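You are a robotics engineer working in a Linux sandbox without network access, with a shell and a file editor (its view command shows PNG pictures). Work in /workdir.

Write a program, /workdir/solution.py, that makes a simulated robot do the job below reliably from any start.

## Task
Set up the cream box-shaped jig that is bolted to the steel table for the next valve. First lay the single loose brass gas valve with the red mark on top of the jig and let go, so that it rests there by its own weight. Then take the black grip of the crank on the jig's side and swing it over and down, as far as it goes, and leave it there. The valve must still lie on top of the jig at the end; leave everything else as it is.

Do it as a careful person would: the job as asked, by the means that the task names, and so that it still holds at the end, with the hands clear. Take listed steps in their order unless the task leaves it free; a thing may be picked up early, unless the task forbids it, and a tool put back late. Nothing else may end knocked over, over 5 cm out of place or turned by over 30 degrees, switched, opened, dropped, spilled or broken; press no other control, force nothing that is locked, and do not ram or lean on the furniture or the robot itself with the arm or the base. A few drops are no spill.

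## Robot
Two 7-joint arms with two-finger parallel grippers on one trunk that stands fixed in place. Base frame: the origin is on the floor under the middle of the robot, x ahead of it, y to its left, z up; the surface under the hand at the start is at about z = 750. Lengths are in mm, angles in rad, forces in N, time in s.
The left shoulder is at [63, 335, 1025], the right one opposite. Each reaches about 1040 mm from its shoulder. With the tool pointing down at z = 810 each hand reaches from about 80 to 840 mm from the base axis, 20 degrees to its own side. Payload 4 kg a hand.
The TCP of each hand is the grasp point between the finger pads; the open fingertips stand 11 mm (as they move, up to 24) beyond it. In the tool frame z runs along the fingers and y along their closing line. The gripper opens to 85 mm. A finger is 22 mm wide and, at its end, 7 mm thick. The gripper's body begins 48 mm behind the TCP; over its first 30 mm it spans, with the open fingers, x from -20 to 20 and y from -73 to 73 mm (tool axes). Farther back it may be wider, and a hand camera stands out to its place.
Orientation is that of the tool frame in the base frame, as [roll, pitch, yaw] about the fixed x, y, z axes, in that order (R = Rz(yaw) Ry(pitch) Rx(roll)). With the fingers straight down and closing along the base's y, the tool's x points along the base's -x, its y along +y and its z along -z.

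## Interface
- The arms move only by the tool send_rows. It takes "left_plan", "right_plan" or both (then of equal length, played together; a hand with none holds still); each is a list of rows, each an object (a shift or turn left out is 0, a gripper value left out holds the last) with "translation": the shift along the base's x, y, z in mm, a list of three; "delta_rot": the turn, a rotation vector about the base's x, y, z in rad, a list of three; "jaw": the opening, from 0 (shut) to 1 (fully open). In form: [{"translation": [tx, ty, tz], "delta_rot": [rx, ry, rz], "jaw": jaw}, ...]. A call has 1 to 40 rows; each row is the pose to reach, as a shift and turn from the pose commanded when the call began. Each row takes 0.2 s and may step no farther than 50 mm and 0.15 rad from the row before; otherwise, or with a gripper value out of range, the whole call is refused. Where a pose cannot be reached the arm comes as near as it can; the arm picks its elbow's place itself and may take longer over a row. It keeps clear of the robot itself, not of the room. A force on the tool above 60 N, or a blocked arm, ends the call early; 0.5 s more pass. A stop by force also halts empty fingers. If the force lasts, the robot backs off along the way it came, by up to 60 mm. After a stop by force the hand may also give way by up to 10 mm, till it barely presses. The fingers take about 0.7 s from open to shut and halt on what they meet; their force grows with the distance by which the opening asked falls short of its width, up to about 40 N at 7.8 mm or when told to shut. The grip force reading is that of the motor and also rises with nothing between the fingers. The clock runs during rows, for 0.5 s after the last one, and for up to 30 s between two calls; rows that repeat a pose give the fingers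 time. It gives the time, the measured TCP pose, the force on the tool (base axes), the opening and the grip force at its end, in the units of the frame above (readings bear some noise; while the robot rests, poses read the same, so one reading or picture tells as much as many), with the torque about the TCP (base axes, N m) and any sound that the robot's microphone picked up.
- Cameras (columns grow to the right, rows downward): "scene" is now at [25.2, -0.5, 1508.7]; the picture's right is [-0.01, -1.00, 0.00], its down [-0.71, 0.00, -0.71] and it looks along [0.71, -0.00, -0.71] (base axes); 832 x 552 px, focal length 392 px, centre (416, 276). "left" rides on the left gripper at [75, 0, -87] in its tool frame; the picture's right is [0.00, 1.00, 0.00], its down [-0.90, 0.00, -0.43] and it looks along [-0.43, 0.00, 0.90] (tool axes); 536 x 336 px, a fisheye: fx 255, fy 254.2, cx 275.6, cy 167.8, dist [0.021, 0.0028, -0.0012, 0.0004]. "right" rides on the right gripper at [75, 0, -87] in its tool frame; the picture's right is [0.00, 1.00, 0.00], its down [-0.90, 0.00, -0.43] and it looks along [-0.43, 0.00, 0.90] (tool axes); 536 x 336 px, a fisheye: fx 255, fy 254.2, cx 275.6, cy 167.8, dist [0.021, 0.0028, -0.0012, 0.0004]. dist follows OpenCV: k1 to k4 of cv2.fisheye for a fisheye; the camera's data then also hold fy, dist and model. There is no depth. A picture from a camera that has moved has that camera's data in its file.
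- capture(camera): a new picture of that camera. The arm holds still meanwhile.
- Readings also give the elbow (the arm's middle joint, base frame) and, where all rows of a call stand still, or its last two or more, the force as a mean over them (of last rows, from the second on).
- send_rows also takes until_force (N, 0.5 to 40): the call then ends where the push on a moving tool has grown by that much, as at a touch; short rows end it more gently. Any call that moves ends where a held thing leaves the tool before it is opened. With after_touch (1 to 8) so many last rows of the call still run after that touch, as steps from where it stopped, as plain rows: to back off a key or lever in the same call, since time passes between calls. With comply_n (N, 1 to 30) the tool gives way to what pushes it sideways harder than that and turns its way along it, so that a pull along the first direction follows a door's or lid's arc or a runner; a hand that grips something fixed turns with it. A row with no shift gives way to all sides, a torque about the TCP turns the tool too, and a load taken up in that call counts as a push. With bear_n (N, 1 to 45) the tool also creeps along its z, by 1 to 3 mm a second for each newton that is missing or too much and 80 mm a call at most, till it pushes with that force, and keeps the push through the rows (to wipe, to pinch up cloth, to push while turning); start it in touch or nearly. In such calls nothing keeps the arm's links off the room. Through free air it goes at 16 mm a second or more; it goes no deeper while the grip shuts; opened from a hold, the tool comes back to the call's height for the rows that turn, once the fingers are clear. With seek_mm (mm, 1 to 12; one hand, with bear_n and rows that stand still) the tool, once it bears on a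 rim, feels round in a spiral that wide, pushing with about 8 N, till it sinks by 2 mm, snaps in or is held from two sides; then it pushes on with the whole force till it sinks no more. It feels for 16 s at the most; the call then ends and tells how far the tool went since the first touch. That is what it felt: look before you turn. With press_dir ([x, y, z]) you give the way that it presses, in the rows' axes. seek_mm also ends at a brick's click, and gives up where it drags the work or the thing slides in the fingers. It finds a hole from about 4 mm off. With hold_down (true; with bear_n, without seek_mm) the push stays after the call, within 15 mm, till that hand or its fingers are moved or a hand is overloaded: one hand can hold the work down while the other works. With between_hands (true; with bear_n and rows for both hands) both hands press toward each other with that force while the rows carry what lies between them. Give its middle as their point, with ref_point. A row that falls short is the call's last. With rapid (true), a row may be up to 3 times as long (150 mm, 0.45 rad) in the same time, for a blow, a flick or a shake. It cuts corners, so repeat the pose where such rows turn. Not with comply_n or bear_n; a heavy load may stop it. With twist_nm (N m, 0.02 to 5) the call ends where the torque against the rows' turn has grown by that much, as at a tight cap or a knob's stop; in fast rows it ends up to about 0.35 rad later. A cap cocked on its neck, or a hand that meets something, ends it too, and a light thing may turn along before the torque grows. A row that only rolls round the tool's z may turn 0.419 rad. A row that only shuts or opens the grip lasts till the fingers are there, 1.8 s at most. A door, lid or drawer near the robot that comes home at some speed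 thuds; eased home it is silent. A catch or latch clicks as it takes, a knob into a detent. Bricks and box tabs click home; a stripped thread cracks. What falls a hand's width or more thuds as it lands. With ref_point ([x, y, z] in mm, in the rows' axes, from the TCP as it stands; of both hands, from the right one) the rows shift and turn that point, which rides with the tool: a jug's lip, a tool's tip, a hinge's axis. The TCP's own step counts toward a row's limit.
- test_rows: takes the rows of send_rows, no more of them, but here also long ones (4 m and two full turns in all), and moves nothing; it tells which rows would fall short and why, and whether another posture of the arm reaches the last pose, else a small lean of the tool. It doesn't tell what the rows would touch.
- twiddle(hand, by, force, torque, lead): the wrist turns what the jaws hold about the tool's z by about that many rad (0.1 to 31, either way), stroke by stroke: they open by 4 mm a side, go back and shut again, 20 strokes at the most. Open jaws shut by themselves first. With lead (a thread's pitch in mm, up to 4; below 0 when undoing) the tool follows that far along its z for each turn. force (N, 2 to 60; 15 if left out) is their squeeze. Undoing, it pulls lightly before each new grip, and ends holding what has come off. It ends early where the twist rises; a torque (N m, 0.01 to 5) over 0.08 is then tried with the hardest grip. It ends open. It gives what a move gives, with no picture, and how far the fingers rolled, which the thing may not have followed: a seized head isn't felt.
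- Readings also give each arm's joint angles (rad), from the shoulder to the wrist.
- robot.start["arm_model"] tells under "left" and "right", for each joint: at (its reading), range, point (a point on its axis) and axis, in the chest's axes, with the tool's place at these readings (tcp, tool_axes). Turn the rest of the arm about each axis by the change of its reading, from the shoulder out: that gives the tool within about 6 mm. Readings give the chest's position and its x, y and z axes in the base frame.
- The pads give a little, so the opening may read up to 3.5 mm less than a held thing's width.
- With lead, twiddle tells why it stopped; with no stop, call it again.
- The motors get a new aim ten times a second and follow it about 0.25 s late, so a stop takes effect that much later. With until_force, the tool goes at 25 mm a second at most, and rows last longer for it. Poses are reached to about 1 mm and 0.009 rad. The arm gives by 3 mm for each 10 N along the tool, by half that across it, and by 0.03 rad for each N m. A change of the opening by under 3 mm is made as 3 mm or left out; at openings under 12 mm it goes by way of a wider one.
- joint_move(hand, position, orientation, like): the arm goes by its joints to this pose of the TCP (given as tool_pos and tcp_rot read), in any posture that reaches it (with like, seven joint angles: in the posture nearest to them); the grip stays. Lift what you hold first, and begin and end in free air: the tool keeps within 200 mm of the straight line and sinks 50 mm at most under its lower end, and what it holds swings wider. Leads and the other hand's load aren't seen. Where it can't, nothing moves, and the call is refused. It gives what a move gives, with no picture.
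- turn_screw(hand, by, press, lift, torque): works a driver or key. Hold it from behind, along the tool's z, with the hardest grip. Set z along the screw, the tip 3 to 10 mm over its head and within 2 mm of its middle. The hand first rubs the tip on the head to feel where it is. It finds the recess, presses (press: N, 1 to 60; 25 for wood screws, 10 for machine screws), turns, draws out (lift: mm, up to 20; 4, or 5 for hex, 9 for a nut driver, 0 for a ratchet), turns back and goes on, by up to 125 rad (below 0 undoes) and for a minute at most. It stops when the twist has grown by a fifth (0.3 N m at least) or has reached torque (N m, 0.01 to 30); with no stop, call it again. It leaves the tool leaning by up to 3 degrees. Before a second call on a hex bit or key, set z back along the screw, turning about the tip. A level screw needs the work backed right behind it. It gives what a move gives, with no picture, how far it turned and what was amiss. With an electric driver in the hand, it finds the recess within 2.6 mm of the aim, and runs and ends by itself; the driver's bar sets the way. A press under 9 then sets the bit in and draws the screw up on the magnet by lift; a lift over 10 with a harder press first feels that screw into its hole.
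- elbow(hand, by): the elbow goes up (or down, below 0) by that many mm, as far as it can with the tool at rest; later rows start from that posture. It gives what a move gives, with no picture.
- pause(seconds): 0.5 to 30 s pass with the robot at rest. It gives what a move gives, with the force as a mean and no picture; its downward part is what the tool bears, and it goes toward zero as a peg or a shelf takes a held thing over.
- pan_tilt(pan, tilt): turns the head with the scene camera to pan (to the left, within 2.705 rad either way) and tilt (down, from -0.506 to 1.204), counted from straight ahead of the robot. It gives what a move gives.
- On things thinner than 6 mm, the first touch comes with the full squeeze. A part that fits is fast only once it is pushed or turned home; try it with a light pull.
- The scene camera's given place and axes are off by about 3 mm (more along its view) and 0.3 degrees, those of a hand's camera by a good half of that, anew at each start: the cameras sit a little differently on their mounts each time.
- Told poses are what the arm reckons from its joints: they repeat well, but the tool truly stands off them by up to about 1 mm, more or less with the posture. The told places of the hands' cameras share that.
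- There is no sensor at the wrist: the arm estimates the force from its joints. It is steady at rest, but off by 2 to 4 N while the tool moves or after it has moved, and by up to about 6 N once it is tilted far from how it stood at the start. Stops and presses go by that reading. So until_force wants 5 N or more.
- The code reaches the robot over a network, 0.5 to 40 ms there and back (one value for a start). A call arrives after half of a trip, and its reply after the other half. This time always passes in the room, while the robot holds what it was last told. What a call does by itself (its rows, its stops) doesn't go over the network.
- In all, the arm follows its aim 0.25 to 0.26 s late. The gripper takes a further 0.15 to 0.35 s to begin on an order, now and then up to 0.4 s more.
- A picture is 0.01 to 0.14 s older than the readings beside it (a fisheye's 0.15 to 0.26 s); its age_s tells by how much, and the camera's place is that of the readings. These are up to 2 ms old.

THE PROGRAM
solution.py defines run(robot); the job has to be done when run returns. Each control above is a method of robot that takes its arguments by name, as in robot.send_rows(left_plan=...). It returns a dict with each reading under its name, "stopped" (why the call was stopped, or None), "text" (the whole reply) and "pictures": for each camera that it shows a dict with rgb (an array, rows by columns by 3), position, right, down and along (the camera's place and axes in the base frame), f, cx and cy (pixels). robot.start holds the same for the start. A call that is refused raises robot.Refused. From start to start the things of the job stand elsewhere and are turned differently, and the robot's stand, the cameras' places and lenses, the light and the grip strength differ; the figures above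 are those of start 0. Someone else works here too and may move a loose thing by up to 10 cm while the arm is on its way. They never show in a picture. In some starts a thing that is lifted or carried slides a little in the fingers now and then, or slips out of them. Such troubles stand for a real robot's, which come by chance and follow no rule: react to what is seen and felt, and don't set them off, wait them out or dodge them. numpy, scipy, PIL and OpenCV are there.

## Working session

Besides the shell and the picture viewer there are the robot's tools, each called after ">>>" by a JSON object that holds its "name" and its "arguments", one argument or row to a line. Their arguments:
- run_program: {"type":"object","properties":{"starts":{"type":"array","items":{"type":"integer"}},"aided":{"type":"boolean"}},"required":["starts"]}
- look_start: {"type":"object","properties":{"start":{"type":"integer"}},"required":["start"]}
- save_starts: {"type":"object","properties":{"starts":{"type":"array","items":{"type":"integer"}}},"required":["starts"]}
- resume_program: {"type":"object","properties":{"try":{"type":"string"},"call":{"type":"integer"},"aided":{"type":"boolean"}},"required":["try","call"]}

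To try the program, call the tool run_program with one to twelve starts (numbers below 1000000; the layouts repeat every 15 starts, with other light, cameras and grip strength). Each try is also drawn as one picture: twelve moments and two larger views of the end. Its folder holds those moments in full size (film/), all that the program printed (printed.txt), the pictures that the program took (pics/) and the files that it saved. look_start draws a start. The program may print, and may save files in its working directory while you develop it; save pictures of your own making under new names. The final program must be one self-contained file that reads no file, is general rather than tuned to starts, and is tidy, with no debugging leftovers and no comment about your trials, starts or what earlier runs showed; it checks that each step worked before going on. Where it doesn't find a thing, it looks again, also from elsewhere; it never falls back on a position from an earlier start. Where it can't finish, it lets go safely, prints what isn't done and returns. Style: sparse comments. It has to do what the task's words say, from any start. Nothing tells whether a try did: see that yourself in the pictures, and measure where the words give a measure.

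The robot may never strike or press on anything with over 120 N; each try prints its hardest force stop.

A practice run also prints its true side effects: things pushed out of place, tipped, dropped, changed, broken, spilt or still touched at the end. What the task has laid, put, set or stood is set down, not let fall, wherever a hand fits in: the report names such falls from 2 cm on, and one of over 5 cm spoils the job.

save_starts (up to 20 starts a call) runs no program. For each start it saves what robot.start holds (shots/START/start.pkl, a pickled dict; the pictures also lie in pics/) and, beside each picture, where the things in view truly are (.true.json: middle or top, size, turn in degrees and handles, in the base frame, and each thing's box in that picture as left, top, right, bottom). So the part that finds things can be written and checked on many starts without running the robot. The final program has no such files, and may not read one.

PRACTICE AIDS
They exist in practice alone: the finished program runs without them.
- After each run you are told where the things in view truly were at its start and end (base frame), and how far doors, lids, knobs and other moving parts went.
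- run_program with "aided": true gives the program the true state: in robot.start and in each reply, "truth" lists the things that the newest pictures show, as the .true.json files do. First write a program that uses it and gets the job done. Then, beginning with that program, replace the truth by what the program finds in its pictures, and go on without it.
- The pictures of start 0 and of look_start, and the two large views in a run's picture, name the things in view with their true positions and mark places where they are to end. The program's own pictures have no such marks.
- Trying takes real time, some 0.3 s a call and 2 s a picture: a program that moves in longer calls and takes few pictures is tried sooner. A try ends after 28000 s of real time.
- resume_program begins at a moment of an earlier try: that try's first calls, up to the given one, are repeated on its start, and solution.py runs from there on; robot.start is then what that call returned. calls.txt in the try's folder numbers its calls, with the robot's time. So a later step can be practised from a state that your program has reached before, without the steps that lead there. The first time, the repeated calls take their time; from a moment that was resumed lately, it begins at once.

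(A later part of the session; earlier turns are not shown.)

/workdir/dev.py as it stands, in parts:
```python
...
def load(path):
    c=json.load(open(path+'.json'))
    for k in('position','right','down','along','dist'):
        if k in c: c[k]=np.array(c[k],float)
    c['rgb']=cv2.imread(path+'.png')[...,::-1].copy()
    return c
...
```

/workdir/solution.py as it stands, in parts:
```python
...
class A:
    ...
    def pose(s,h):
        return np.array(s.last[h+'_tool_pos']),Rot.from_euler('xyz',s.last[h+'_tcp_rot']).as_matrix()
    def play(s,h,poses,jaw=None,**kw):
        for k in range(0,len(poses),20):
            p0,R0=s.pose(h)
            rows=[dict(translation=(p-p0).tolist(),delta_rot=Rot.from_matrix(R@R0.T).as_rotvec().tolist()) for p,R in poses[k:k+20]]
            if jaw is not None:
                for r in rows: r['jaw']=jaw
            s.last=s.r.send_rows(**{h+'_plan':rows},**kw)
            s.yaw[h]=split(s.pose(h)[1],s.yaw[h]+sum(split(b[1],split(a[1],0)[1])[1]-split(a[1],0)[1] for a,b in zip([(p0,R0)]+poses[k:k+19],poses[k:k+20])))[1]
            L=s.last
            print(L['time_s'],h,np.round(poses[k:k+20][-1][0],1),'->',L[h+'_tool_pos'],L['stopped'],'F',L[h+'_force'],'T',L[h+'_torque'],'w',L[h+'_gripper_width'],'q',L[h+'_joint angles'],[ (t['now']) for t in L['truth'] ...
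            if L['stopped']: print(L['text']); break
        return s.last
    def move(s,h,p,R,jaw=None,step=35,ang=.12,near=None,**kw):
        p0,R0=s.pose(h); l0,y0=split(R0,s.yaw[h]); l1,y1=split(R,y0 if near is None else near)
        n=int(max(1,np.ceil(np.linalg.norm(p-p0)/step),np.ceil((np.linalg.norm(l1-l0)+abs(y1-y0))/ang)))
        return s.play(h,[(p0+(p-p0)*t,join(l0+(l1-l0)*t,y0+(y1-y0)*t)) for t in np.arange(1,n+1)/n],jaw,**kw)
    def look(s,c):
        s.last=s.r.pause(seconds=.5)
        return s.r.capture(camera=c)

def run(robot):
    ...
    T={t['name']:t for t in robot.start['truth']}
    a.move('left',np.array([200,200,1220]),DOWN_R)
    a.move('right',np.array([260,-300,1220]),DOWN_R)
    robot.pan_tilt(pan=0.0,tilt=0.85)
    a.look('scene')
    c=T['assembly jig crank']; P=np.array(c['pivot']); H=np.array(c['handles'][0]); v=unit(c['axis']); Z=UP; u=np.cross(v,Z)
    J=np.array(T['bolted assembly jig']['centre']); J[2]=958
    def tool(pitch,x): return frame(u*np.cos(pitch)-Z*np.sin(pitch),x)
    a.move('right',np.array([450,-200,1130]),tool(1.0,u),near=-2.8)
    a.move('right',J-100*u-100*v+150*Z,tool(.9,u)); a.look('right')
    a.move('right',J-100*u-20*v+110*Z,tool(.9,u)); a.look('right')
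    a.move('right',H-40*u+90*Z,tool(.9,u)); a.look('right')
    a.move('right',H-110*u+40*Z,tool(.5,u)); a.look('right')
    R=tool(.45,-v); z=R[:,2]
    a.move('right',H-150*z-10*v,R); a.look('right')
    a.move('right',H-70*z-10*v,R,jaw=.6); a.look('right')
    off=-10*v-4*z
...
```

>>> {"name": "run_program", "arguments": {
  "starts": [0],
  "aided": true
}}

```text
start 0: the program ran to its end; ended at 81 s after 76 calls; force stops 0; side effects: none; picture: runs/003_start0/film.png
truly, at the start (base frame, mm): red-dot gas valve middle [645.0, -281.0, 763.0], turned 35.0 degrees; bolted assembly jig middle [706.0, 170.0, 858.0], turned 0.0 degrees; assembly jig crank middle [765.0, 52.0, 912.0], turned to -0.0 degrees (shut 0.0, open 100.0); air screwdriver middle [544.0, -86.0, 766.0], turned 15.0 degrees; table fan blades middle [460.0, 570.0, 1089.0], turned to -0.0 degrees (shut 0.0, open 360.0)
truly, at the end (base frame, mm): red-dot gas valve middle [645.0, -281.0, 763.0], turned 35.0 degrees; bolted assembly jig middle [706.0, 170.0, 858.0], turned 0.0 degrees; assembly jig crank middle [862.0, 87.0, 883.0], turned to 94.1 degrees (shut 0.0, open 100.0); saddle screw middle [821.0, -166.0, 753.0], turned 58.0 degrees; saddle screw middle [920.0, -170.0, 753.0], turned 131.0 degrees; saddle screw middle [966.0, -151.0, 753.0], turned -139.0 degrees; saddle screw middle [938.0, -215.0, 753.0], turned -174.0 degrees; air screwdriver middle [544.0, -86.0, 766.0], turned 15.0 degrees; saddle screw middle [986.0, -214.0, 753.0], turned 19.0 degrees
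truly, parts that move: assembly jig crank turns from 0 (shut) to 100 (open) degrees: -0 at the start, -0 to 94.2 on the way, 94.1 at the end; table fan blades turns from 0 (shut) to 360 (open) degrees: -0 at the start, -0 to -0 on the way, -0 at the end
, 1.0]
right_torque: [0.0, 1.01, 0.23]
right_gripper_width: 21.1
right_finger_force: 39.6
right_joint angles: [0.248, 1.571, -1.737, 0.52, 2.33, 0.672, -2.269]
right_elbow: [471.1, -239.0, 1031.1]
right joints allow a turn about the tool's z of: [0.873, -5.585]
chest position: [-0.0, -0.1, 1024.9]
chest axes: [[1.0, 0.0, -0.0001], [0.0, 1.0, -0.0001], [0.0001, 0.0001, 1.0]]
head pan, tilt: [-0.002, 0.852]
stopped in row 4 (right hand): the force on the tool changed by as much as was asked; the commanded pose now lies on the row's line, as far along as the tool got
100 [6.1, 0.6, 1.0] [(91.9, [[948.0, 77.0, 930.0]])]
65.5 right [965.1  73.  883.8] -> [962.2, 72.4, 920.3] stopped in row 2 (right hand): the force on the tool changed by as much as was asked; the commanded pose now lies on the row's line, as far along as the tool got F [5.2, 0.9, 1.5] T [-0.11, 0.93, 0.09] w 22.8 q [0.255, 1.576, -1.712, 0.503, 2.33, 0.642, -2.285] [94.2] []
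time_s: 65.5
left_tool_pos: [200.4, 200.2, 1220.2]
left_tcp_rot: [-3.138, 0.006, 3.142]
left_force: [-0.6, -0.6, -0.5]
left_torque: [0.02, -0.09, -0.03]
left_gripper_width: 85.3
left_finger_force: 0.0
left_joint angles: [0.585, -0.262, -0.094, 1.511, -0.026, 1.885, 2.459]
left_elbow: [-27.9, 395.0, 1431.0]
right_tool_pos: [962.2, 72.4, 920.3]
right_tcp_rot: [-2.018, 0.002, -1.223]
right_force: [5.2, 0.9, 1.5]
right_torque: [-0.11, 0.93, 0.09]
right_gripper_width: 22.8
right_finger_force: 37.8
right_joint angles: [0.255, 1.576, -1.712, 0.503, 2.33, 0.642, -2.285]
right_elbow: [469.9, -236.1, 1029.1]
right joints allow a turn about the tool's z of: [0.873, -5.585]
chest position: [-0.0, -0.2, 1024.9]
chest axes: [[1.0, 0.0, -0.0001], [0.0, 1.0, -0.0001], [0.0001, 0.0001, 1.0]]
head pan, tilt: [-0.002, 0.852]
stopped in row 2 (right hand): the force on the tool changed by as much as was asked; the commanded pose now lies on the row's line, as far along as the tool got
110 [4.8, 0.9, 1.7] [(94.2, [[951.0, 78.0, 925.0]])]
68.2 right [962.1  72.4 920.4] -> [961.6, 71.6, 921.3] None F [1.7, 0.2, 1.0] T [0.03, 0.66, -0.01] w 50.8 q [0.248, 1.576, -1.705, 0.517, 2.342, 0.644, -2.3] [94.1] []
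71.2 right [894.4  47.9 955.2] -> [894.0, 49.6, 955.3] None F [0.9, -2.0, 0.8] T [0.25, 0.59, 0.26] w 50.8 q [0.058, 1.536, -1.684, 1.005, 2.466, 0.894, -2.564] [94.1] []
73.6 right [ 792.7   11.1 1007.4] -> [792.7, 10.3, 1006.7] None F [1.5, -1.2, 2.1] T [0.11, 0.84, 0.15] w 50.8 q [-0.112, 1.447, -1.726, 1.471, 2.454, 1.173, -2.735] [94.1] []
```

```bash
cd /workdir; d=$(ls -d runs/* | tail -1); echo $d; cut -c1-260 $d/printed.txt | grep -v '^left_\|^chest\|^head'; ls $d/pics/*.png | xargs -n1 basename | tr '\n' ' '
```

```text
runs/003_start0
1.6 left [ 200.  200. 1220.] -> [199.6, 200.2, 1220.2] None F [-0.2, 0.1, -0.4] T [-0.01, -0.15, 0.03] w 85.3 q [0.585, -0.265, -0.096, 1.515, -0.024, 1.881, 2.457] [-0.0] []
3.6 right [ 260. -300. 1220.] -> [258.9, -299.5, 1220.3] None F [0.0, 0.5, 1.9] T [0.01, 0.04, -0.16] w 85.3 q [-0.044, -0.237, -0.117, 1.496, -0.031, 1.878, 3.061] [-0.0] []
10.4 right [ 390.8 -230.9 1157.8] -> [391.4, -231.1, 1157.5] None F [0.6, -0.9, 1.2] T [0.2, 0.36, 0.1] w 85.3 q [-0.394, -0.227, -0.466, 1.742, -0.215, 1.229, 1.168] [-0.0] []
12.7 right [ 450. -200. 1130.] -> [449.7, -200.5, 1130.5] None F [1.1, -0.8, 1.0] T [0.19, 0.43, -0.01] w 85.3 q [-0.592, -0.201, -0.695, 1.869, -0.318, 0.885, 0.351] [-0.0] []
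16.1 right [ 646.    41.9 1108. ] -> [646.3, 41.3, 1109.2] None F [1.7, -0.1, 0.4] T [0.12, 0.54, -0.04] w 85.3 q [0.253, 0.586, -0.735, 1.213, 0.827, 0.944, -0.754] [-0.0] []
18.5 right [ 618.8  117.2 1068. ] -> [618.5, 117.9, 1067.6] None F [1.8, 0.0, 0.3] T [0.24, 0.63, 0.04] w 85.3 q [0.45, 0.667, -0.667, 1.192, 0.93, 0.942, -0.941] [-0.0] []
21.9 right [ 696.4  -13.6 1080. ] -> [696.8, -12.6, 1079.1] None F [0.2, -0.2, 1.4] T [0.01, 0.44, 0.0] w 85.3 q [0.113, 0.644, -0.756, 1.227, 0.822, 0.857, -0.649] [-0.0] []
25.5 right [ 630.6  -37.4 1030. ] -> [630.4, -37.4, 1030.0] None F [0.9, -0.5, 0.6] T [0.07, 0.52, 0.04] w 85.3 q [0.108, 0.478, -0.614, 1.995, 2.295, 0.548, -2.283] [-0.0] []
30.0 right [ 610.4  -55.3 1055.2] -> [610.5, -55.9, 1056.0] None F [0.6, -0.9, 0.3] T [0.07, 0.52, 0.2] w 85.3 q [-0.279, 1.243, -1.836, 2.07, 2.271, 1.532, -3.053] [-0.0] []
32.9 right [ 678.1  -30.8 1020.4] -> [678.5, -31.4, 1021.1] None F [1.8, -0.8, 2.3] T [-0.08, 0.83, 0.14] w 51.2 q [-0.208, 1.435, -1.827, 1.894, 2.45, 1.489, -2.882] [-0.0] []
35.5 right [734.  -10.6 991.7] -> [734.2, -10.2, 991.2] None F [0.8, -0.6, 1.6] T [0.14, 0.72, 0.18] w 51.2 q [-0.166, 1.494, -1.765, 1.716, 2.52, 1.344, -2.82] [-0.0] []
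37.8 right [734.  -10.6 991.7] -> [733.9, -10.3, 992.2] None F [1.9, -0.7, 2.2] T [0.07, 0.89, 0.56] w 21.6 q [-0.168, 1.492, -1.766, 1.717, 2.519, 1.344, -2.82] [0.1] []
40.2 right [ 758.1   -1.9 1004.4] -> [756.4, -2.2, 1002.8] None F [-1.2, -2.6, -1.4] T [0.19, 0.73, -0.11] w 21.1 q [-0.148, 1.475, -1.775, 1.618, 2.478, 1.283, -2.761] [8.9] []
10 [-0.9, -2.4, -1.0] [(8.9, [[756.0, 7.0, 1002.0]])]
42.6 right [ 783.9    7.4 1012.4] -> [782.8, 7.4, 1010.7] None F [-2.9, -3.2, -1.5] T [0.2, 1.19, 0.12] w 21.1 q [-0.108, 1.47, -1.784, 1.499, 2.461, 1.237, -2.697] [18.8] []
20 [-2.7, -3.2, -1.6] [(18.8, [[781.0, 17.0, 1010.0]])]
45.1 right [ 810.6   17.1 1015.5] -> [811.0, 17.5, 1013.4] None F [-2.8, -1.3, -4.3] T [0.04, 0.96, 0.0] w 21.1 q [-0.073, 1.47, -1.775, 1.386, 2.461, 1.166, -2.655] [28.7] []
30 [-2.7, -1.3, -4.1] [(28.7, [[807.0, 26.0, 1014.0]])]
47.5 right [ 837.4   26.8 1013.7] -> [837.1, 26.9, 1012.7] None F [-2.4, -1.0, -4.2] T [-0.01, 1.07, 0.2] w 20.9 q [-0.035, 1.468, -1.766, 1.264, 2.442, 1.098, -2.601] [38.7] []
40 [-2.1, -0.9, -4.2] [(38.7, [[834.0, 36.0, 1012.0]])]
49.9 right [ 863.5   36.2 1006.9] -> [863.1, 36.5, 1006.2] None F [-3.9, -2.3, -5.5] T [-0.06, 1.02, 0.17] w 21.1 q [0.012, 1.484, -1.77, 1.136, 2.433, 1.035, -2.538] [48.3] []
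50 [-3.6, -2.0, -5.0] [(48.3, [[859.0, 45.0, 1007.0]])]
52.3 right [888.   45.1 995.4] -> [887.7, 45.4, 996.0] None F [-5.5, -0.6, -4.2] T [0.02, 0.99, -0.18] w 21.1 q [0.056, 1.496, -1.756, 1.018, 2.429, 0.958, -2.496] [57.4] []
60 [-5.0, -0.3, -4.2] [(57.5, [[882.0, 53.0, 997.0]])]
54.7 right [910.4  53.2 979.6] -> [909.3, 53.5, 982.3] None F [-7.0, -3.0, -1.0] T [0.04, 1.17, 0.18] w 20.9 q [0.103, 1.508, -1.747, 0.887, 2.4, 0.887, -2.436] [66.3] []
70 [-6.4, -2.6, -0.8] [(66.3, [[902.0, 61.0, 984.0]])]
57.1 right [929.8  60.2 959.9] -> [930.4, 61.1, 964.1] None F [-4.1, -1.4, 2.5] T [-0.01, 1.2, 0.05] w 21.6 q [0.152, 1.543, -1.759, 0.766, 2.421, 0.808, -2.391] [75.8] []
80 [-3.1, -1.0, 2.8] [(76.0, [[922.0, 68.0, 966.0]])]
59.5 right [945.7  65.9 936.8] -> [947.1, 67.1, 944.8] None F [3.3, 1.1, 7.9] T [0.13, 1.08, 0.23] w 22.0 q [0.195, 1.564, -1.751, 0.651, 2.398, 0.726, -2.346] [84.5] []
90 [3.5, 1.0, 7.7] [(84.5, [[937.0, 74.0, 948.0]])]
62.7 right [957.6  70.2 911.2] -> [958.8, 71.3, 926.4] stopped in row 4 (right hand): the force on the tool changed by as much as was asked; the commanded pose now lies on the row's line, as far along as the tool got F [6.7, 0.7, 1.0] T [0.0, 1.01, 0.23] w 21.
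time_s: 62.7
right_tool_pos: [958.8, 71.3, 926.4]
right_tcp_rot: [-2.028, 0.002, -1.222]
right_force: [6.7, 0.7, 1.0]
right_torque: [0.0, 1.01, 0.23]
right_gripper_width: 21.1
right_finger_force: 39.6
right_joint angles: [0.248, 1.571, -1.737, 0.52, 2.33, 0.672, -2.269]
right_elbow: [471.1, -239.0, 1031.1]
right joints allow a turn about the tool's z of: [0.873, -5.585]
stopped in row 4 (right hand): the force on the tool changed by as much as was asked; the commanded pose now lies on the row's line, as far along as the tool got
100 [6.1, 0.6, 1.0] [(91.9, [[948.0, 77.0, 930.0]])]
65.5 right [965.1  73.  883.8] -> [962.2, 72.4, 920.3] stopped in row 2 (right hand): the force on the tool changed by as much as was asked; the commanded pose now lies on the row's line, as far along as the tool got F [5.2, 0.9, 1.5] T [-0.11, 0.93, 0.09] w 2
time_s: 65.5
right_tool_pos: [962.2, 72.4, 920.3]
right_tcp_rot: [-2.018, 0.002, -1.223]
right_force: [5.2, 0.9, 1.5]
right_torque: [-0.11, 0.93, 0.09]
right_gripper_width: 22.8
right_finger_force: 37.8
right_joint angles: [0.255, 1.576, -1.712, 0.503, 2.33, 0.642, -2.285]
right_elbow: [469.9, -236.1, 1029.1]
right joints allow a turn about the tool's z of: [0.873, -5.585]
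stopped in row 2 (right hand): the force on the tool changed by as much as was asked; the commanded pose now lies on the row's line, as far along as the tool got
110 [4.8, 0.9, 1.7] [(94.2, [[951.0, 78.0, 925.0]])]
68.2 right [962.1  72.4 920.4] -> [961.6, 71.6, 921.3] None F [1.7, 0.2, 1.0] T [0.03, 0.66, -0.01] w 50.8 q [0.248, 1.576, -1.705, 0.517, 2.342, 0.644, -2.3] [94.1] []
71.2 right [894.4  47.9 955.2] -> [894.0, 49.6, 955.3] None F [0.9, -2.0, 0.8] T [0.25, 0.59, 0.26] w 50.8 q [0.058, 1.536, -1.684, 1.005, 2.466, 0.894, -2.564] [94.1] []
73.6 right [ 792.7   11.1 1007.4] -> [792.7, 10.3, 1006.7] None F [1.5, -1.2, 2.1] T [0.11, 0.84, 0.15] w 50.8 q [-0.112, 1.447, -1.726, 1.471, 2.454, 1.173, -2.735] [94.1] []
000_left.png 000_right.png 000_scene.png 006_scene.png 012_right.png 016_right.png 019_right.png 023_right.png 027_right.png 030_right.png 034_right.png 037_right.png 040_right.png 044_right.png 047_right.png 051_right.png 054_right.png 057_right.png 061_right.png 064_right.png 068_right.png 071_right.png 075_right.png 078_right.png 082_right.png 085_right.png 087_scene.png 
```

```bash
cd /workdir/runs/003_start0/pics; python3 -c "
import cv2,numpy as np
n=['012','016','019','023','027','030','037','051','068','075','082','085']
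ims=[cv2.imread(f'{k}_right.png') for k in n]
for k,i in zip(n,ims): cv2.putText(i,k,(5,20),0,.7,(0,255,255),2)
cv2.imwrite('/tmp/a.png',np.vstack([np.hstack(ims[i:i+3]) for i in range(0,12,3)]))
"
```

```text
(no output)
```

View /tmp/a.png

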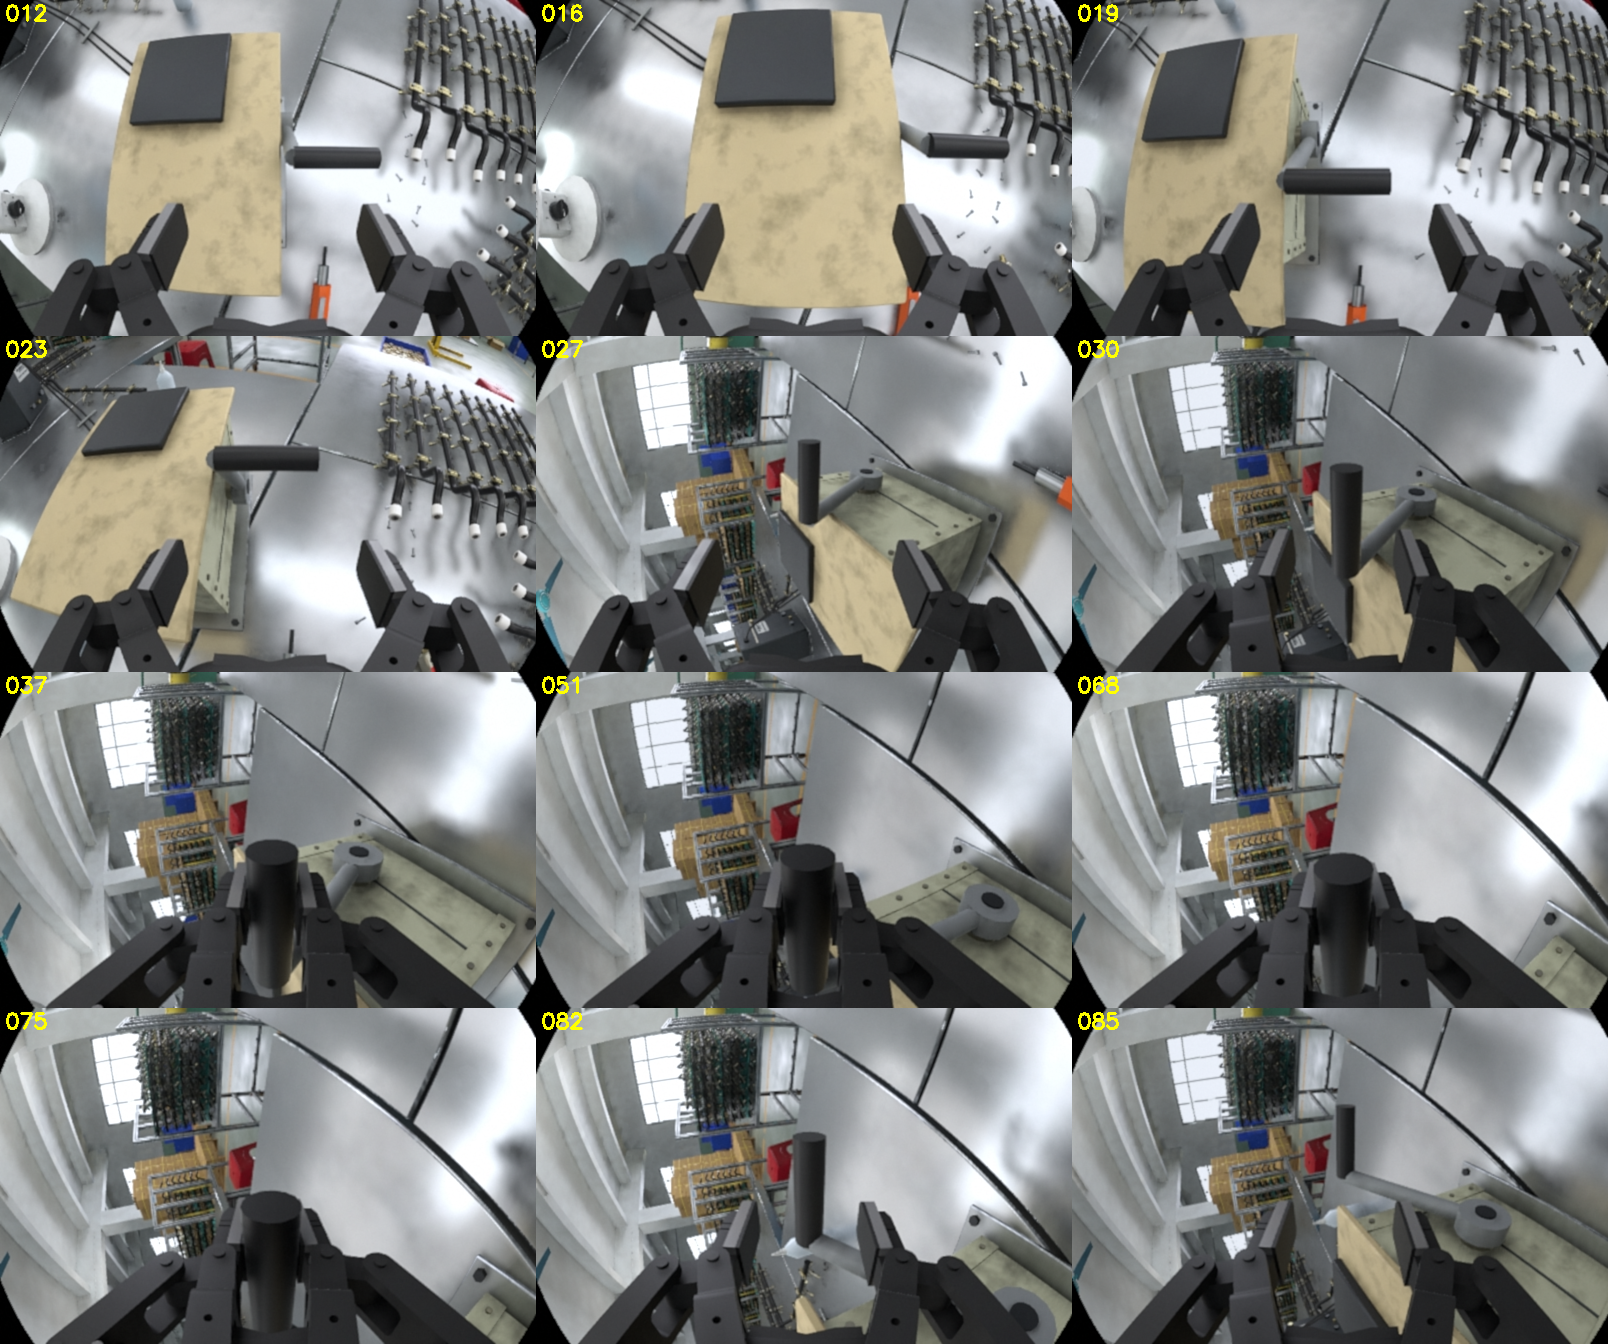

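```bash
cd /workdir; python3 - <<'E'
s=open('solution.py').read()
s=s.replace("print(L['text']); break","break")
s=s[:s.index("    a.move('right',np.array([450,-200,1130])")]
s+='''    a.move('right',np.array([450,-250,1150]),tool(.9,u),near=-2.8)
    R=tool(.1,-v)
    a.last=robot.joint_move(hand='right',position=[500,-220,1100],orientation=Rot.from_matrix(R).as_euler('xyz').tolist(),like=[-.2,.2,-.6,2.0,-.5,-.9,-.3])
    print(a.last['text'])
    z=R[:,2]
    a.move('right',H-150*z-10*v,R); a.look('right')
    a.move('right',H-70*z-10*v,R,jaw=.55); a.look('right')
    ang=0
    for end,p0 in ((40,.1),(75,.1),(104,.0),(104,.15)):
        r=a.look('right'); ang=[t['now'] for t in r['truth'] if 'crank' in t['name']][0]
        def at(e): 
            R=tool(p0+np.radians(e-ang),-v)
            return (P+Rot.from_rotvec(v*np.radians(e)).apply(H-P)-10*v-3*R[:,2],R)
        a.move('right',*at(ang),step=15,ang=.08); a.look('right')
        a.play('right',[at(ang)],jaw=0.)
        for es in np.array_split(np.arange(ang+1,end,1.),max(1,int((end-ang)/(10 if end<100 else 3)))):
            r=a.play('right',[at(e) for e in es],until_force=25)
            if r['stopped']: break
        a.play('right',[a.pose('right')],jaw=.55)
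    p,R=a.pose('right'); z=R[:,2]
    a.move('right',p-80*z,R); a.look('right')
    a.move('right',p-200*z,R); a.look('right'); a.look('scene')
'''
open('solution.py','w').write(s)
E
```

```text
(no output)
```

>>> {"name": "run_program", "arguments": {
  "starts": [0],
  "aided": true
}}

```text
start 0: the program crashed; ended at 13 s after 8 calls; force stops 0; side effects: none; picture: runs/004_start0/film.png
truly, at the start (base frame, mm): red-dot gas valve middle [645.0, -281.0, 763.0], turned 35.0 degrees; bolted assembly jig middle [706.0, 170.0, 858.0], turned 0.0 degrees; assembly jig crank middle [765.0, 52.0, 912.0], turned to -0.0 degrees (shut 0.0, open 100.0); air screwdriver middle [544.0, -86.0, 766.0], turned 15.0 degrees; table fan blades middle [460.0, 570.0, 1089.0], turned to -0.0 degrees (shut 0.0, open 360.0)
truly, at the end (base frame, mm): red-dot gas valve middle [645.0, -281.0, 763.0], turned 35.0 degrees; bolted assembly jig middle [706.0, 170.0, 858.0], turned 0.0 degrees; assembly jig crank middle [765.0, 52.0, 912.0], turned to -0.0 degrees (shut 0.0, open 100.0); air screwdriver middle [544.0, -86.0, 766.0], turned 15.0 degrees
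truly, parts that move: assembly jig crank turns from 0 (shut) to 100 (open) degrees: -0 at the start, -0 to -0 on the way, -0 at the end; table fan blades turns from 0 (shut) to 360 (open) degrees: -0 at the start, -0 to -0 on the way, -0 at the end
1.6 left [ 200.  200. 1220.] -> [199.6, 200.2, 1220.2] None F [-0.2, 0.1, -0.4] T [-0.01, -0.15, 0.03] w 85.3 q [0.585, -0.265, -0.096, 1.515, -0.024, 1.881, 2.457] [-0.0] []
3.6 right [ 260. -300. 1220.] -> [258.9, -299.5, 1220.3] None F [0.0, 0.5, 1.9] T [0.01, 0.04, -0.16] w 85.3 q [-0.044, -0.237, -0.117, 1.496, -0.031, 1.878, 3.061] [-0.0] []
10.3 right [ 390.8 -265.4 1171.6] -> [391.2, -265.3, 1172.2] None F [0.9, -0.5, 1.0] T [0.12, 0.48, 0.06] w 85.3 q [-0.442, -0.284, -0.339, 1.772, -0.302, 1.225, 1.353] [-0.0] []
12.6 right [ 450. -250. 1150.] -> [450.3, -251.2, 1149.4] None F [1.0, -1.3, 1.5] T [0.19, 0.56, 0.06] w 85.3 q [-0.625, -0.276, -0.473, 1.934, -0.538, 0.899, 0.698] [-0.0] []
Traceback (most recent call last):
  File "solution.py", line 53, in run
    a.last=robot.joint_move(hand='right',position=[500,-220,1100],orientation=Rot.from_matrix(R).as_euler('xyz').tolist(),like=[-.2,.2,-.6,2.0,-.5,-.9,-.3])
           ~~~~~~~~~~~~~~~~^^^^^^^^^^^^^^^^^^^^^^^^^^^^^^^^^^^^^^^^^^^^^^^^^^^^^^^^^^^^^^^^^^^^^^^^^^^^^^^^^^^^^^^^^^^^^^^^^^^^^^^^^^^^^^^^^^^^^^^^^^^^^^^^^
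Refused: it found no way there; nothing moved
```

```bash
cd /workdir; d=$(ls -d runs/* | tail -1); echo $d; sed 's/stopped in row \(.\).*as far along as the tool got/STOP\1/' $d/printed.txt | cut -c1-230 | grep -v '^left_\|^chest\|^head'; ls $d/pics/*.png | xargs -n1 basename | tr '\n' ' '
```

```text
runs/004_start0
1.6 left [ 200.  200. 1220.] -> [199.6, 200.2, 1220.2] None F [-0.2, 0.1, -0.4] T [-0.01, -0.15, 0.03] w 85.3 q [0.585, -0.265, -0.096, 1.515, -0.024, 1.881, 2.457] [-0.0] []
3.6 right [ 260. -300. 1220.] -> [258.9, -299.5, 1220.3] None F [0.0, 0.5, 1.9] T [0.01, 0.04, -0.16] w 85.3 q [-0.044, -0.237, -0.117, 1.496, -0.031, 1.878, 3.061] [-0.0] []
10.3 right [ 390.8 -265.4 1171.6] -> [391.2, -265.3, 1172.2] None F [0.9, -0.5, 1.0] T [0.12, 0.48, 0.06] w 85.3 q [-0.442, -0.284, -0.339, 1.772, -0.302, 1.225, 1.353] [-0.0] []
12.6 right [ 450. -250. 1150.] -> [450.3, -251.2, 1149.4] None F [1.0, -1.3, 1.5] T [0.19, 0.56, 0.06] w 85.3 q [-0.625, -0.276, -0.473, 1.934, -0.538, 0.899, 0.698] [-0.0] []
Traceback (most recent call last):
  File "solution.py", line 53, in run
    a.last=robot.joint_move(hand='right',position=[500,-220,1100],orientation=Rot.from_matrix(R).as_euler('xyz').tolist(),like=[-.2,.2,-.6,2.0,-.5,-.9,-.3])
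           ~~~~~~~~~~~~~~~~^^^^^^^^^^^^^^^^^^^^^^^^^^^^^^^^^^^^^^^^^^^^^^^^^^^^^^^^^^^^^^^^^^^^^^^^^^^^^^^^^^^^^^^^^^^^^^^^^^^^^^^^^^^^^^^^^^^^^^^^^^^^^^^^^
Refused: it found no way there; nothing moved
000_left.png 000_right.png 000_scene.png 006_scene.png 
```

```bash
cd /workdir; cat > kin.py <<'E'
import numpy as np,pickle
from scipy.spatial.transform import Rotation as Rot
from scipy.optimize import least_squares
M=pickle.load(open('shots/0/start.pkl','rb'))['arm_model']['right']
CH=np.array([0,0,1025.])
def fk(q):
    R=np.eye(3);t=np.zeros(3);pts=[]
    for qi,a0,p,ax in zip(q,M['at'],M['point'],M['axis']):
        pts.append(R@p+t+CH)
        r=Rot.from_rotvec(np.array(ax)/np.linalg.norm(ax)*(qi-a0)).as_matrix()
        t=t+R@(p-r@p);R=R@r
    return R@M['tcp']+t+CH,R@np.array(M['tool_axes']).T,pts
def ik(p,R,q0,q3):
    def f(q):
        a,b,_=fk(q);return np.r_[a-p,200*Rot.from_matrix(b@R.T).as_rotvec(),100*(q[2]-q3)]
    s=least_squares(f,q0);return s.x,s.cost
E
python3 -c "
from kin import *
np.set_printoptions(precision=2,suppress=True,linewidth=150)
q=[0.255, 1.576, -1.712, 0.503, 2.33, 0.642, -2.285];p,R,pts=fk(q);print(p,np.array(pts),np.linalg.norm(pts[5]-pts[1]))
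print(np.linalg.norm(np.diff(np.array(pts+[p]),axis=0),axis=1))
q[3]=.035;pts=fk(q)[2];print(np.linalg.norm(pts[5]-pts[1]))
t=np.radians(20);u=np.array([np.cos(t),np.sin(t),0]);v=np.array([-np.sin(t),np.cos(t),0]);Z=np.array([0,0,1.])
P=np.array([797,76,850.]);H=np.array([734,0,990.])
for q3 in(-.2,-.8,-1.4):
  q=np.array([-.2,.2,-.6,2.0,-.5,-.9,-.3])
  for e,pi,back in((0,5,150),(0,5,0),(20,25,0),(40,45,0),(40,5,0),(75,40,0),(75,0,0),(100,25,0)):
    z=u*np.cos(np.radians(pi))-Z*np.sin(np.radians(pi));R=np.c_[-v,np.cross(z,-v),z]
    p=P+Rot.from_rotvec(v*np.radians(e)).apply(H-P)-10*v-back*z
    q,c=ik(p,R,q,q3);pts=fk(q)[2];print(q3,e,pi,q,round(c,1),pts[3],round(np.linalg.norm(pts[5]-pts[1])))
"
```

```text
[961.44  74.02 921.7 ] [[  60.   -330.    896.6 ]
 [  61.39 -335.23 1025.  ]
 [ 266.57 -288.26 1023.91]
 [ 470.42 -236.08 1029.09]
 [ 622.34  -94.53 1048.58]
 [ 699.28  -22.09 1055.21]
 [ 841.1    29.95  982.86]] 711.244233781736
[128.51 210.49 210.49 208.55 105.88 167.5  142.  ]
735.0656610126782
-0.2 0 5 [ 0.43  0.73 -0.2   2.35 -0.24 -1.45 -1.43] 0.0 [ 315.78 -218.09 1339.9 ] 298
-0.2 0 5 [ 0.37  0.86 -0.2   1.87 -0.18 -1.09 -1.35] 0.0 [ 359.35 -220.16 1299.66] 444
-0.2 20 25 [ 0.36  0.74 -0.2   1.52 -0.67 -0.33 -0.87] 0.0 [ 326.55 -235.29 1336.6 ] 537
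-0.2 40 45 [ 0.38  0.92 -0.2   0.83  0.38  0.64 -1.88] 0.0 [ 371.28 -210.17 1281.63] 674
-0.2 40 5 [ 0.36  0.96 -0.2   1.45 -0.2  -0.78 -1.27] 0.0 [ 383.74 -213.77 1267.48] 553
-0.2 75 40 [ 0.42  1.24 -0.2   0.33  0.34  0.72 -1.77] 0.0 [ 425.5  -174.18 1163.72] 725
-0.2 75 0 [ 0.37  1.24 -0.2   1.03 -0.13 -0.71 -1.28] 0.0 [ 432.12 -190.48 1163.47] 642
-0.2 100 25 [ 0.4   1.32 -0.2   0.56 -2.15 -0.21  0.72] 0.0 [ 437.37 -176.27 1130.25] 707
-0.8 0 5 [ 0.02  0.92 -0.8   2.34 -0.24 -1.57 -0.97] 0.0 [ 391.93 -331.09 1283.8 ] 300
-0.8 0 5 [ 0.    1.05 -0.8   1.86 -0.17 -1.18 -0.84] 0.0 [ 422.47 -336.13 1238.86] 446
-0.8 20 25 [ 0.04  0.89 -0.8   1.51 -0.89 -0.6  -0.3 ] 0.0 [ 383.2  -323.24 1294.54] 538
-0.8 40 45 [ 0.2   1.02 -0.8   0.82 -2.08 -0.8   0.99] 0.0 [ 409.87 -265.32 1249.87] 674
-0.8 40 5 [ 0.06  1.12 -0.8   1.44 -0.21 -0.87 -0.74] 0.0 [ 436.59 -313.35 1212.25] 555
-0.8 75 40 [ 0.35  1.29 -0.8   0.32 -2.13 -0.78  1.24] 0.0 [ 440.84 -197.93 1146.16] 725
-0.8 75 0 [ 0.16  1.37 -0.8   1.01 -0.01 -0.74 -0.78] 0.0 [ 467.57 -272.42 1112.91] 643
-0.8 100 25 [ 0.29  1.4  -0.8   0.54 -1.44 -0.38  0.57] 0.0 [ 459.08 -219.97 1101.1 ] 708
-1.4 0 5 [-0.22  1.42 -1.4   2.33 -0.12 -1.73 -0.24] 0.0 [ 462.66 -431.76 1093.93] 301
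-1.4 0 5 [-0.2   1.48 -1.4   1.85 -0.08 -1.28 -0.17] 0.0 [ 467.92 -424.28 1069.18] 447
-1.4 20 25 [-0.13  1.21 -1.4   1.5  -0.81 -0.97  0.14] 0.0 [ 447.73 -390.22 1177.58] 539
-1.4 40 45 [ 0.12  1.2  -1.4   0.81 -1.5  -1.05  0.91] 0.0 [ 448.77 -295.42 1182.8 ] 675
-1.4 40 5 [-0.09  1.45 -1.4   1.43 -0.14 -0.97 -0.12] 0.0 [ 474.46 -379.5  1079.88] 555
-1.4 75 40 [ 0.33  1.37 -1.4   0.31 -1.51 -0.88  1.2 ] 0.0 [ 452.54 -208.54 1116.64] 726
-1.4 75 0 [ 0.05  1.61 -1.4   1.01  0.13 -0.72 -0.25] 0.0 [ 480.7  -318.74 1013.85] 644
-1.4 100 25 [ 0.24  1.53 -1.4   0.54 -0.97 -0.56  0.7 ] 0.0 [ 470.99 -242.07 1049.42] 708
```

```bash
cd /workdir; python3 - <<'E'
s=open('solution.py').read()
s=s.replace("""np.array([450,-250,1150]),tool(.9,u),near=-2.8)""","""np.array([560,-200,1120]),tool(.9,u),near=-2.8)""")
s=s.replace("""    a.last=robot.joint_move(hand='right',position=[500,-220,1100],orientation=Rot.from_matrix(R).as_euler('xyz').tolist(),like=[-.2,.2,-.6,2.0,-.5,-.9,-.3])
    print(a.last['text'])
""","""    a.last=robot.joint_move(hand='right',position=[640,-220,1100],orientation=Rot.from_matrix(tool(.35,-v)).as_euler('xyz').tolist(),like=[-.2,.7,-1.0,2.1,-.5,-1.2,-.5])
    print(a.last['text'])
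""")
s=s.replace("H-150*z-10*v","H-120*z-10*v")
open('solution.py','w').write(s)
E
```

```text
(no output)
```

>>> {"name": "run_program", "arguments": {
  "starts": [0],
  "aided": true
}}

```text
start 0: the program ran to its end; ended at 90 s after 67 calls; force stops 0; side effects: none; picture: runs/005_start0/film.png
truly, at the start (base frame, mm): red-dot gas valve middle [645.0, -281.0, 763.0], turned 35.0 degrees; bolted assembly jig middle [706.0, 170.0, 858.0], turned 0.0 degrees; assembly jig crank middle [765.0, 52.0, 912.0], turned to -0.0 degrees (shut 0.0, open 100.0); air screwdriver middle [544.0, -86.0, 766.0], turned 15.0 degrees; table fan blades middle [460.0, 570.0, 1089.0], turned to -0.0 degrees (shut 0.0, open 360.0)
truly, at the end (base frame, mm): red-dot gas valve middle [645.0, -281.0, 763.0], turned 35.0 degrees; bolted assembly jig middle [706.0, 170.0, 858.0], turned 0.0 degrees; assembly jig crank middle [865.0, 88.0, 876.0], turned to 100.0 degrees (shut 0.0, open 100.0); saddle screw middle [879.0, -173.0, 753.0], turned 0.0 degrees; saddle screw middle [920.0, -170.0, 753.0], turned 131.0 degrees; saddle screw middle [966.0, -151.0, 753.0], turned -139.0 degrees; air screwdriver middle [544.0, -86.0, 766.0], turned 15.0 degrees
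truly, parts that move: assembly jig crank turns from 0 (shut) to 100 (open) degrees: -0 at the start, -0 to 100 on the way, 100 at the end; table fan blades turns from 0 (shut) to 360 (open) degrees: -0 at the start, -0 to -0 on the way, -0 at the end
0.59] w 21.6 q [0.185, 1.33, -0.757, 0.949, -0.257, -0.571, -0.634] [82.0] []
65.6 right [939.   63.5 947.3] -> [939.2, 63.3, 947.0] None F [0.5, -4.4, 4.7] T [-0.04, 1.17, 0.05] w 21.6 q [0.211, 1.318, -0.712, 0.897, -0.393, -0.494, -0.555] [85.4] []
66.8 right [943.6  65.2 940.4] -> [943.5, 65.4, 940.3] None F [1.0, -4.6, 4.6] T [0.26, 1.22, 0.44] w 21.6 q [0.239, 1.307, -0.656, 0.848, -0.539, -0.426, -0.469] [88.3] []
67.9 right [947.9  66.7 933.3] -> [948.0, 66.9, 933.3] None F [0.4, -3.7, 4.5] T [0.16, 1.2, 0.18] w 21.6 q [0.274, 1.299, -0.574, 0.791, -0.74, -0.351, -0.351] [91.4] []
69.0 right [951.8  68.1 925.9] -> [951.9, 68.6, 926.0] None F [1.3, -3.5, 4.0] T [0.18, 1.15, 0.19] w 21.6 q [0.314, 1.293, -0.464, 0.726, -1.042, -0.274, -0.152] [94.4] []
70.2 right [955.4  69.4 918.3] -> [955.4, 69.8, 918.2] None F [3.0, -1.4, 5.2] T [0.31, 0.99, 0.27] w 21.6 q [0.332, 1.311, -0.452, 0.641, -1.48, -0.257, 0.278] [97.6] []
71.3 right [958.5  70.6 910.5] -> [958.3, 70.7, 912.0] None F [-4.0, -4.5, 6.3] T [0.37, 0.65, 0.07] w 21.6 q [0.319, 1.354, -0.595, 0.553, -1.682, -0.332, 0.616] [100.0] []
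72.5 right [961.3  71.6 902.6] -> [959.0, 70.7, 911.9] None F [-16.5, -9.4, 12.8] T [0.16, 0.76, 0.07] w 21.6 q [0.325, 1.393, -0.742, 0.442, -1.813, -0.442, 0.89] [100.0] []
74.8 right [959.   70.7 911.9] -> [958.9, 70.8, 911.5] None F [2.1, -1.1, 2.0] T [0.16, 0.79, 0.14] w 46.8 q [0.323, 1.389, -0.742, 0.449, -1.81, -0.442, 0.885] [100.0] []
78.7 right [958.2  70.5 909.9] -> [961.4, 71.6, 898.5] None F [2.6, -0.4, 1.3] T [0.13, 0.72, 0.14] w 46.8 q [0.284, 1.44, -0.581, 0.724, -0.234, -0.464, -0.785] [100.0] []
81.0 right [958.2  70.5 909.9] -> [958.2, 69.7, 910.6] None F [3.9, -4.0, 2.6] T [0.11, 1.03, 0.08] w 21.1 q [0.279, 1.412, -0.583, 0.759, -0.255, -0.483, -0.782] [100.0] []
82.1 right [960.9  71.4 902. ] -> [958.4, 69.9, 910.6] None F [-9.8, -8.6, 9.5] T [0.19, 0.68, 0.12] w 20.9 q [0.284, 1.396, -0.559, 0.75, -0.328, -0.433, -0.738] [100.0] []
83.9 right [958.4  69.9 910.6] -> [959.0, 70.6, 909.4] None F [1.7, -1.0, 1.2] T [0.13, 0.71, -0.04] w 46.8 q [0.284, 1.398, -0.559, 0.747, -0.325, -0.431, -0.738] [100.0] []
85.0 right [885.   43.9 924. ] -> [886.3, 45.5, 916.5] None F [3.3, -1.3, 0.4] T [0.18, 0.64, 0.16] w 46.8 q [0.19, 1.241, -0.606, 1.194, -0.26, -0.679, -0.815] [100.0] []
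87.4 right [774.    3.9 945.8] -> [774.1, 3.4, 946.3] None F [3.4, -0.9, 1.9] T [0.18, 0.9, 0.28] w 46.8 q [0.091, 1.059, -0.658, 1.705, -0.22, -0.997, -0.911] [100.0] []
```

```bash
cd /workdir; d=$(ls -d runs/* | tail -1); echo $d; sed 's/stopped in row \(.\).*as far along as the tool got/STOP\1/' $d/printed.txt | cut -c1-230 | grep -v '^left_\|^chest\|^head' | head -28; ls $d/pics/*.png | xargs -n1 basename | tr '\n' ' '
```

```text
runs/005_start0
1.5 left [ 200.  200. 1220.] -> [199.6, 200.5, 1219.5] None F [-0.2, 1.1, -0.2] T [-0.16, -0.19, 0.04] w 85.3 q [0.585, -0.267, -0.094, 1.517, -0.024, 1.881, 2.457] [-0.0] []
3.6 right [ 260. -300. 1220.] -> [259.8, -300.0, 1219.8] None F [-0.1, 0.5, 1.6] T [0.0, 0.05, -0.16] w 85.3 q [-0.045, -0.236, -0.117, 1.496, -0.031, 1.876, 3.065] [-0.0] []
10.3 right [ 466.8 -231.  1151. ] -> [467.3, -231.0, 1150.7] None F [1.0, -0.3, 1.3] T [0.1, 0.48, 0.02] w 85.3 q [-0.237, -0.072, -0.375, 1.691, -0.138, 1.066, 1.114] [-0.0] []
12.6 right [ 560. -200. 1120.] -> [559.8, -199.3, 1120.2] None F [1.3, -1.1, 0.9] T [0.21, 0.52, 0.08] w 85.3 q [-0.187, 0.07, -0.414, 1.77, -0.086, 0.646, 0.18] [-0.0] []
time_s: 16.5
right_tool_pos: [640.0, -220.0, 1100.6]
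right_tcp_rot: [-1.92, 0.004, -1.223]
right_force: [3.1, -0.5, 0.3]
right_torque: [0.25, 0.62, 0.2]
right_gripper_width: 85.3
right_finger_force: 0.0
right_joint angles: [-0.89, 0.543, -1.276, 2.142, -0.372, -0.459, -0.747]
right_elbow: [186.1, -500.9, 1388.1]
18.3 right [ 625.1  -50.  1002. ] -> [624.5, -49.9, 1001.5] None F [3.9, -0.9, 0.6] T [0.22, 0.69, 0.24] w 85.3 q [-0.087, 1.023, -0.976, 2.243, -0.23, -1.501, -0.766] [-0.0] []
20.8 right [671.9 -33.1 997. ] -> [672.7, -33.2, 996.5] None F [2.7, -1.2, 2.1] T [0.1, 0.79, 0.19] w 47.2 q [-0.093, 1.065, -0.967, 2.082, -0.195, -1.368, -0.733] [-0.0] []
24.5 right [734.6 -10.4 990.3] -> [734.6, -10.6, 991.0] None F [2.8, -1.2, 0.7] T [0.24, 0.61, 0.07] w 47.2 q [-0.061, 1.11, -0.935, 1.862, -0.178, -1.199, -0.709] [-0.0] []
26.8 right [734.6 -10.4 990.3] -> [734.8, -9.9, 990.6] None F [1.8, -2.3, 3.1] T [0.18, 0.8, 0.26] w 21.6 q [-0.058, 1.112, -0.932, 1.861, -0.173, -1.204, -0.707] [0.0] []
29.3 right [ 758.8   -1.7 1003.5] -> [756.9, -1.6, 1002.7] None F [-2.3, -2.5, 1.1] T [0.44, 0.88, 0.4] w 21.1 q [-0.049, 0.981, -0.941, 1.724, -0.489, -0.892, -0.557] [9.1] []
31.9 right [ 784.7    7.7 1012. ] -> [783.5, 8.6, 1012.0] None F [-4.0, -1.5, 1.7] T [0.08, 0.84, -0.16] w 21.1 q [0.023, 0.894, -0.848, 1.504, -0.949, -0.611, -0.22] [19.5] []
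34.4 right [ 811.7   17.5 1015.5] -> [811.2, 18.6, 1016.0] None F [-3.4, 0.9, 1.6] T [-0.05, 0.95, -0.06] w 21.6 q [0.091, 0.922, -0.838, 1.213, -1.6, -0.595, 0.443] [29.8] []
36.7 right [ 836.1   26.3 1014.5] -> [836.6, 27.8, 1014.8] None F [-3.4, 1.6, 1.5] T [-0.1, 0.74, 0.07] w 21.1 q [0.159, 1.056, -0.984, 0.833, -1.894, -0.867, 0.929] [39.1] []
38.3 right [ 836.6   27.8 1014.8] -> [836.7, 27.9, 1014.8] None F [0.7, -0.4, 1.1] T [0.08, 0.43, 0.02] w 46.8 q [0.159, 1.056, -0.986, 0.833, -1.892, -0.867, 0.929] [39.1] []
42.0 right [ 835.5   26.1 1012.6] -> [838.4, 22.8, 1012.8] None F [2.9, 0.1, 0.0] T [0.27, 0.64, 0.0] w 46.8 q [0.016, 1.157, -0.901, 1.456, -0.206, -0.89, -0.642] [39.1] []
44.5 right [ 835.5   26.1 1012.6] -> [836.0, 25.9, 1013.1] None F [2.7, 0.3, 0.7] T [0.09, 0.73, 0.04] w 21.1 q [0.023, 1.148, -0.901, 1.457, -0.234, -0.885, -0.632] [39.1] []
47.4 right [ 866.9   37.5 1005.1] -> [866.1, 37.3, 1006.0] None F [2.3, -1.1, 5.1] T [0.37, 0.53, 0.26] w 21.1 q [0.11, 1.07, -0.782, 1.246, -0.672, -0.572, -0.372] [50.7] []
50.4 right [896.2  48.  990.7] -> [896.2, 48.5, 991.7] None F [3.0, -1.4, 6.3] T [0.09, 0.84, 0.25] w 21.1 q [0.209, 1.101, -0.709, 0.899, -1.613, -0.464, 0.525] [63.0] []
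53.1 right [920.   56.6 972.2] -> [920.1, 56.8, 972.9] None F [1.4, -0.8, 5.8] T [0.22, 0.72, -0.13] w 21.1 q [0.34, 1.302, -0.984, 0.307, -1.955, -0.833, 1.237] [74.1] []
55.1 right [920.1  56.8 972.9] -> [920.2, 56.9, 972.5] None F [0.2, -1.5, 1.6] T [0.24, 0.63, 0.07] w 46.8 q [0.339, 1.302, -0.986, 0.312, -1.95, -0.831, 1.232] [74.1] []
000_left.png 000_right.png 000_scene.png 006_scene.png 014_right.png 017_right.png 019_right.png 023_right.png 033_right.png 036_right.png 046_right.png 049_right.png 065_right.png 068_right.png 076_right.png 079_right.png 081_scene.png 
```

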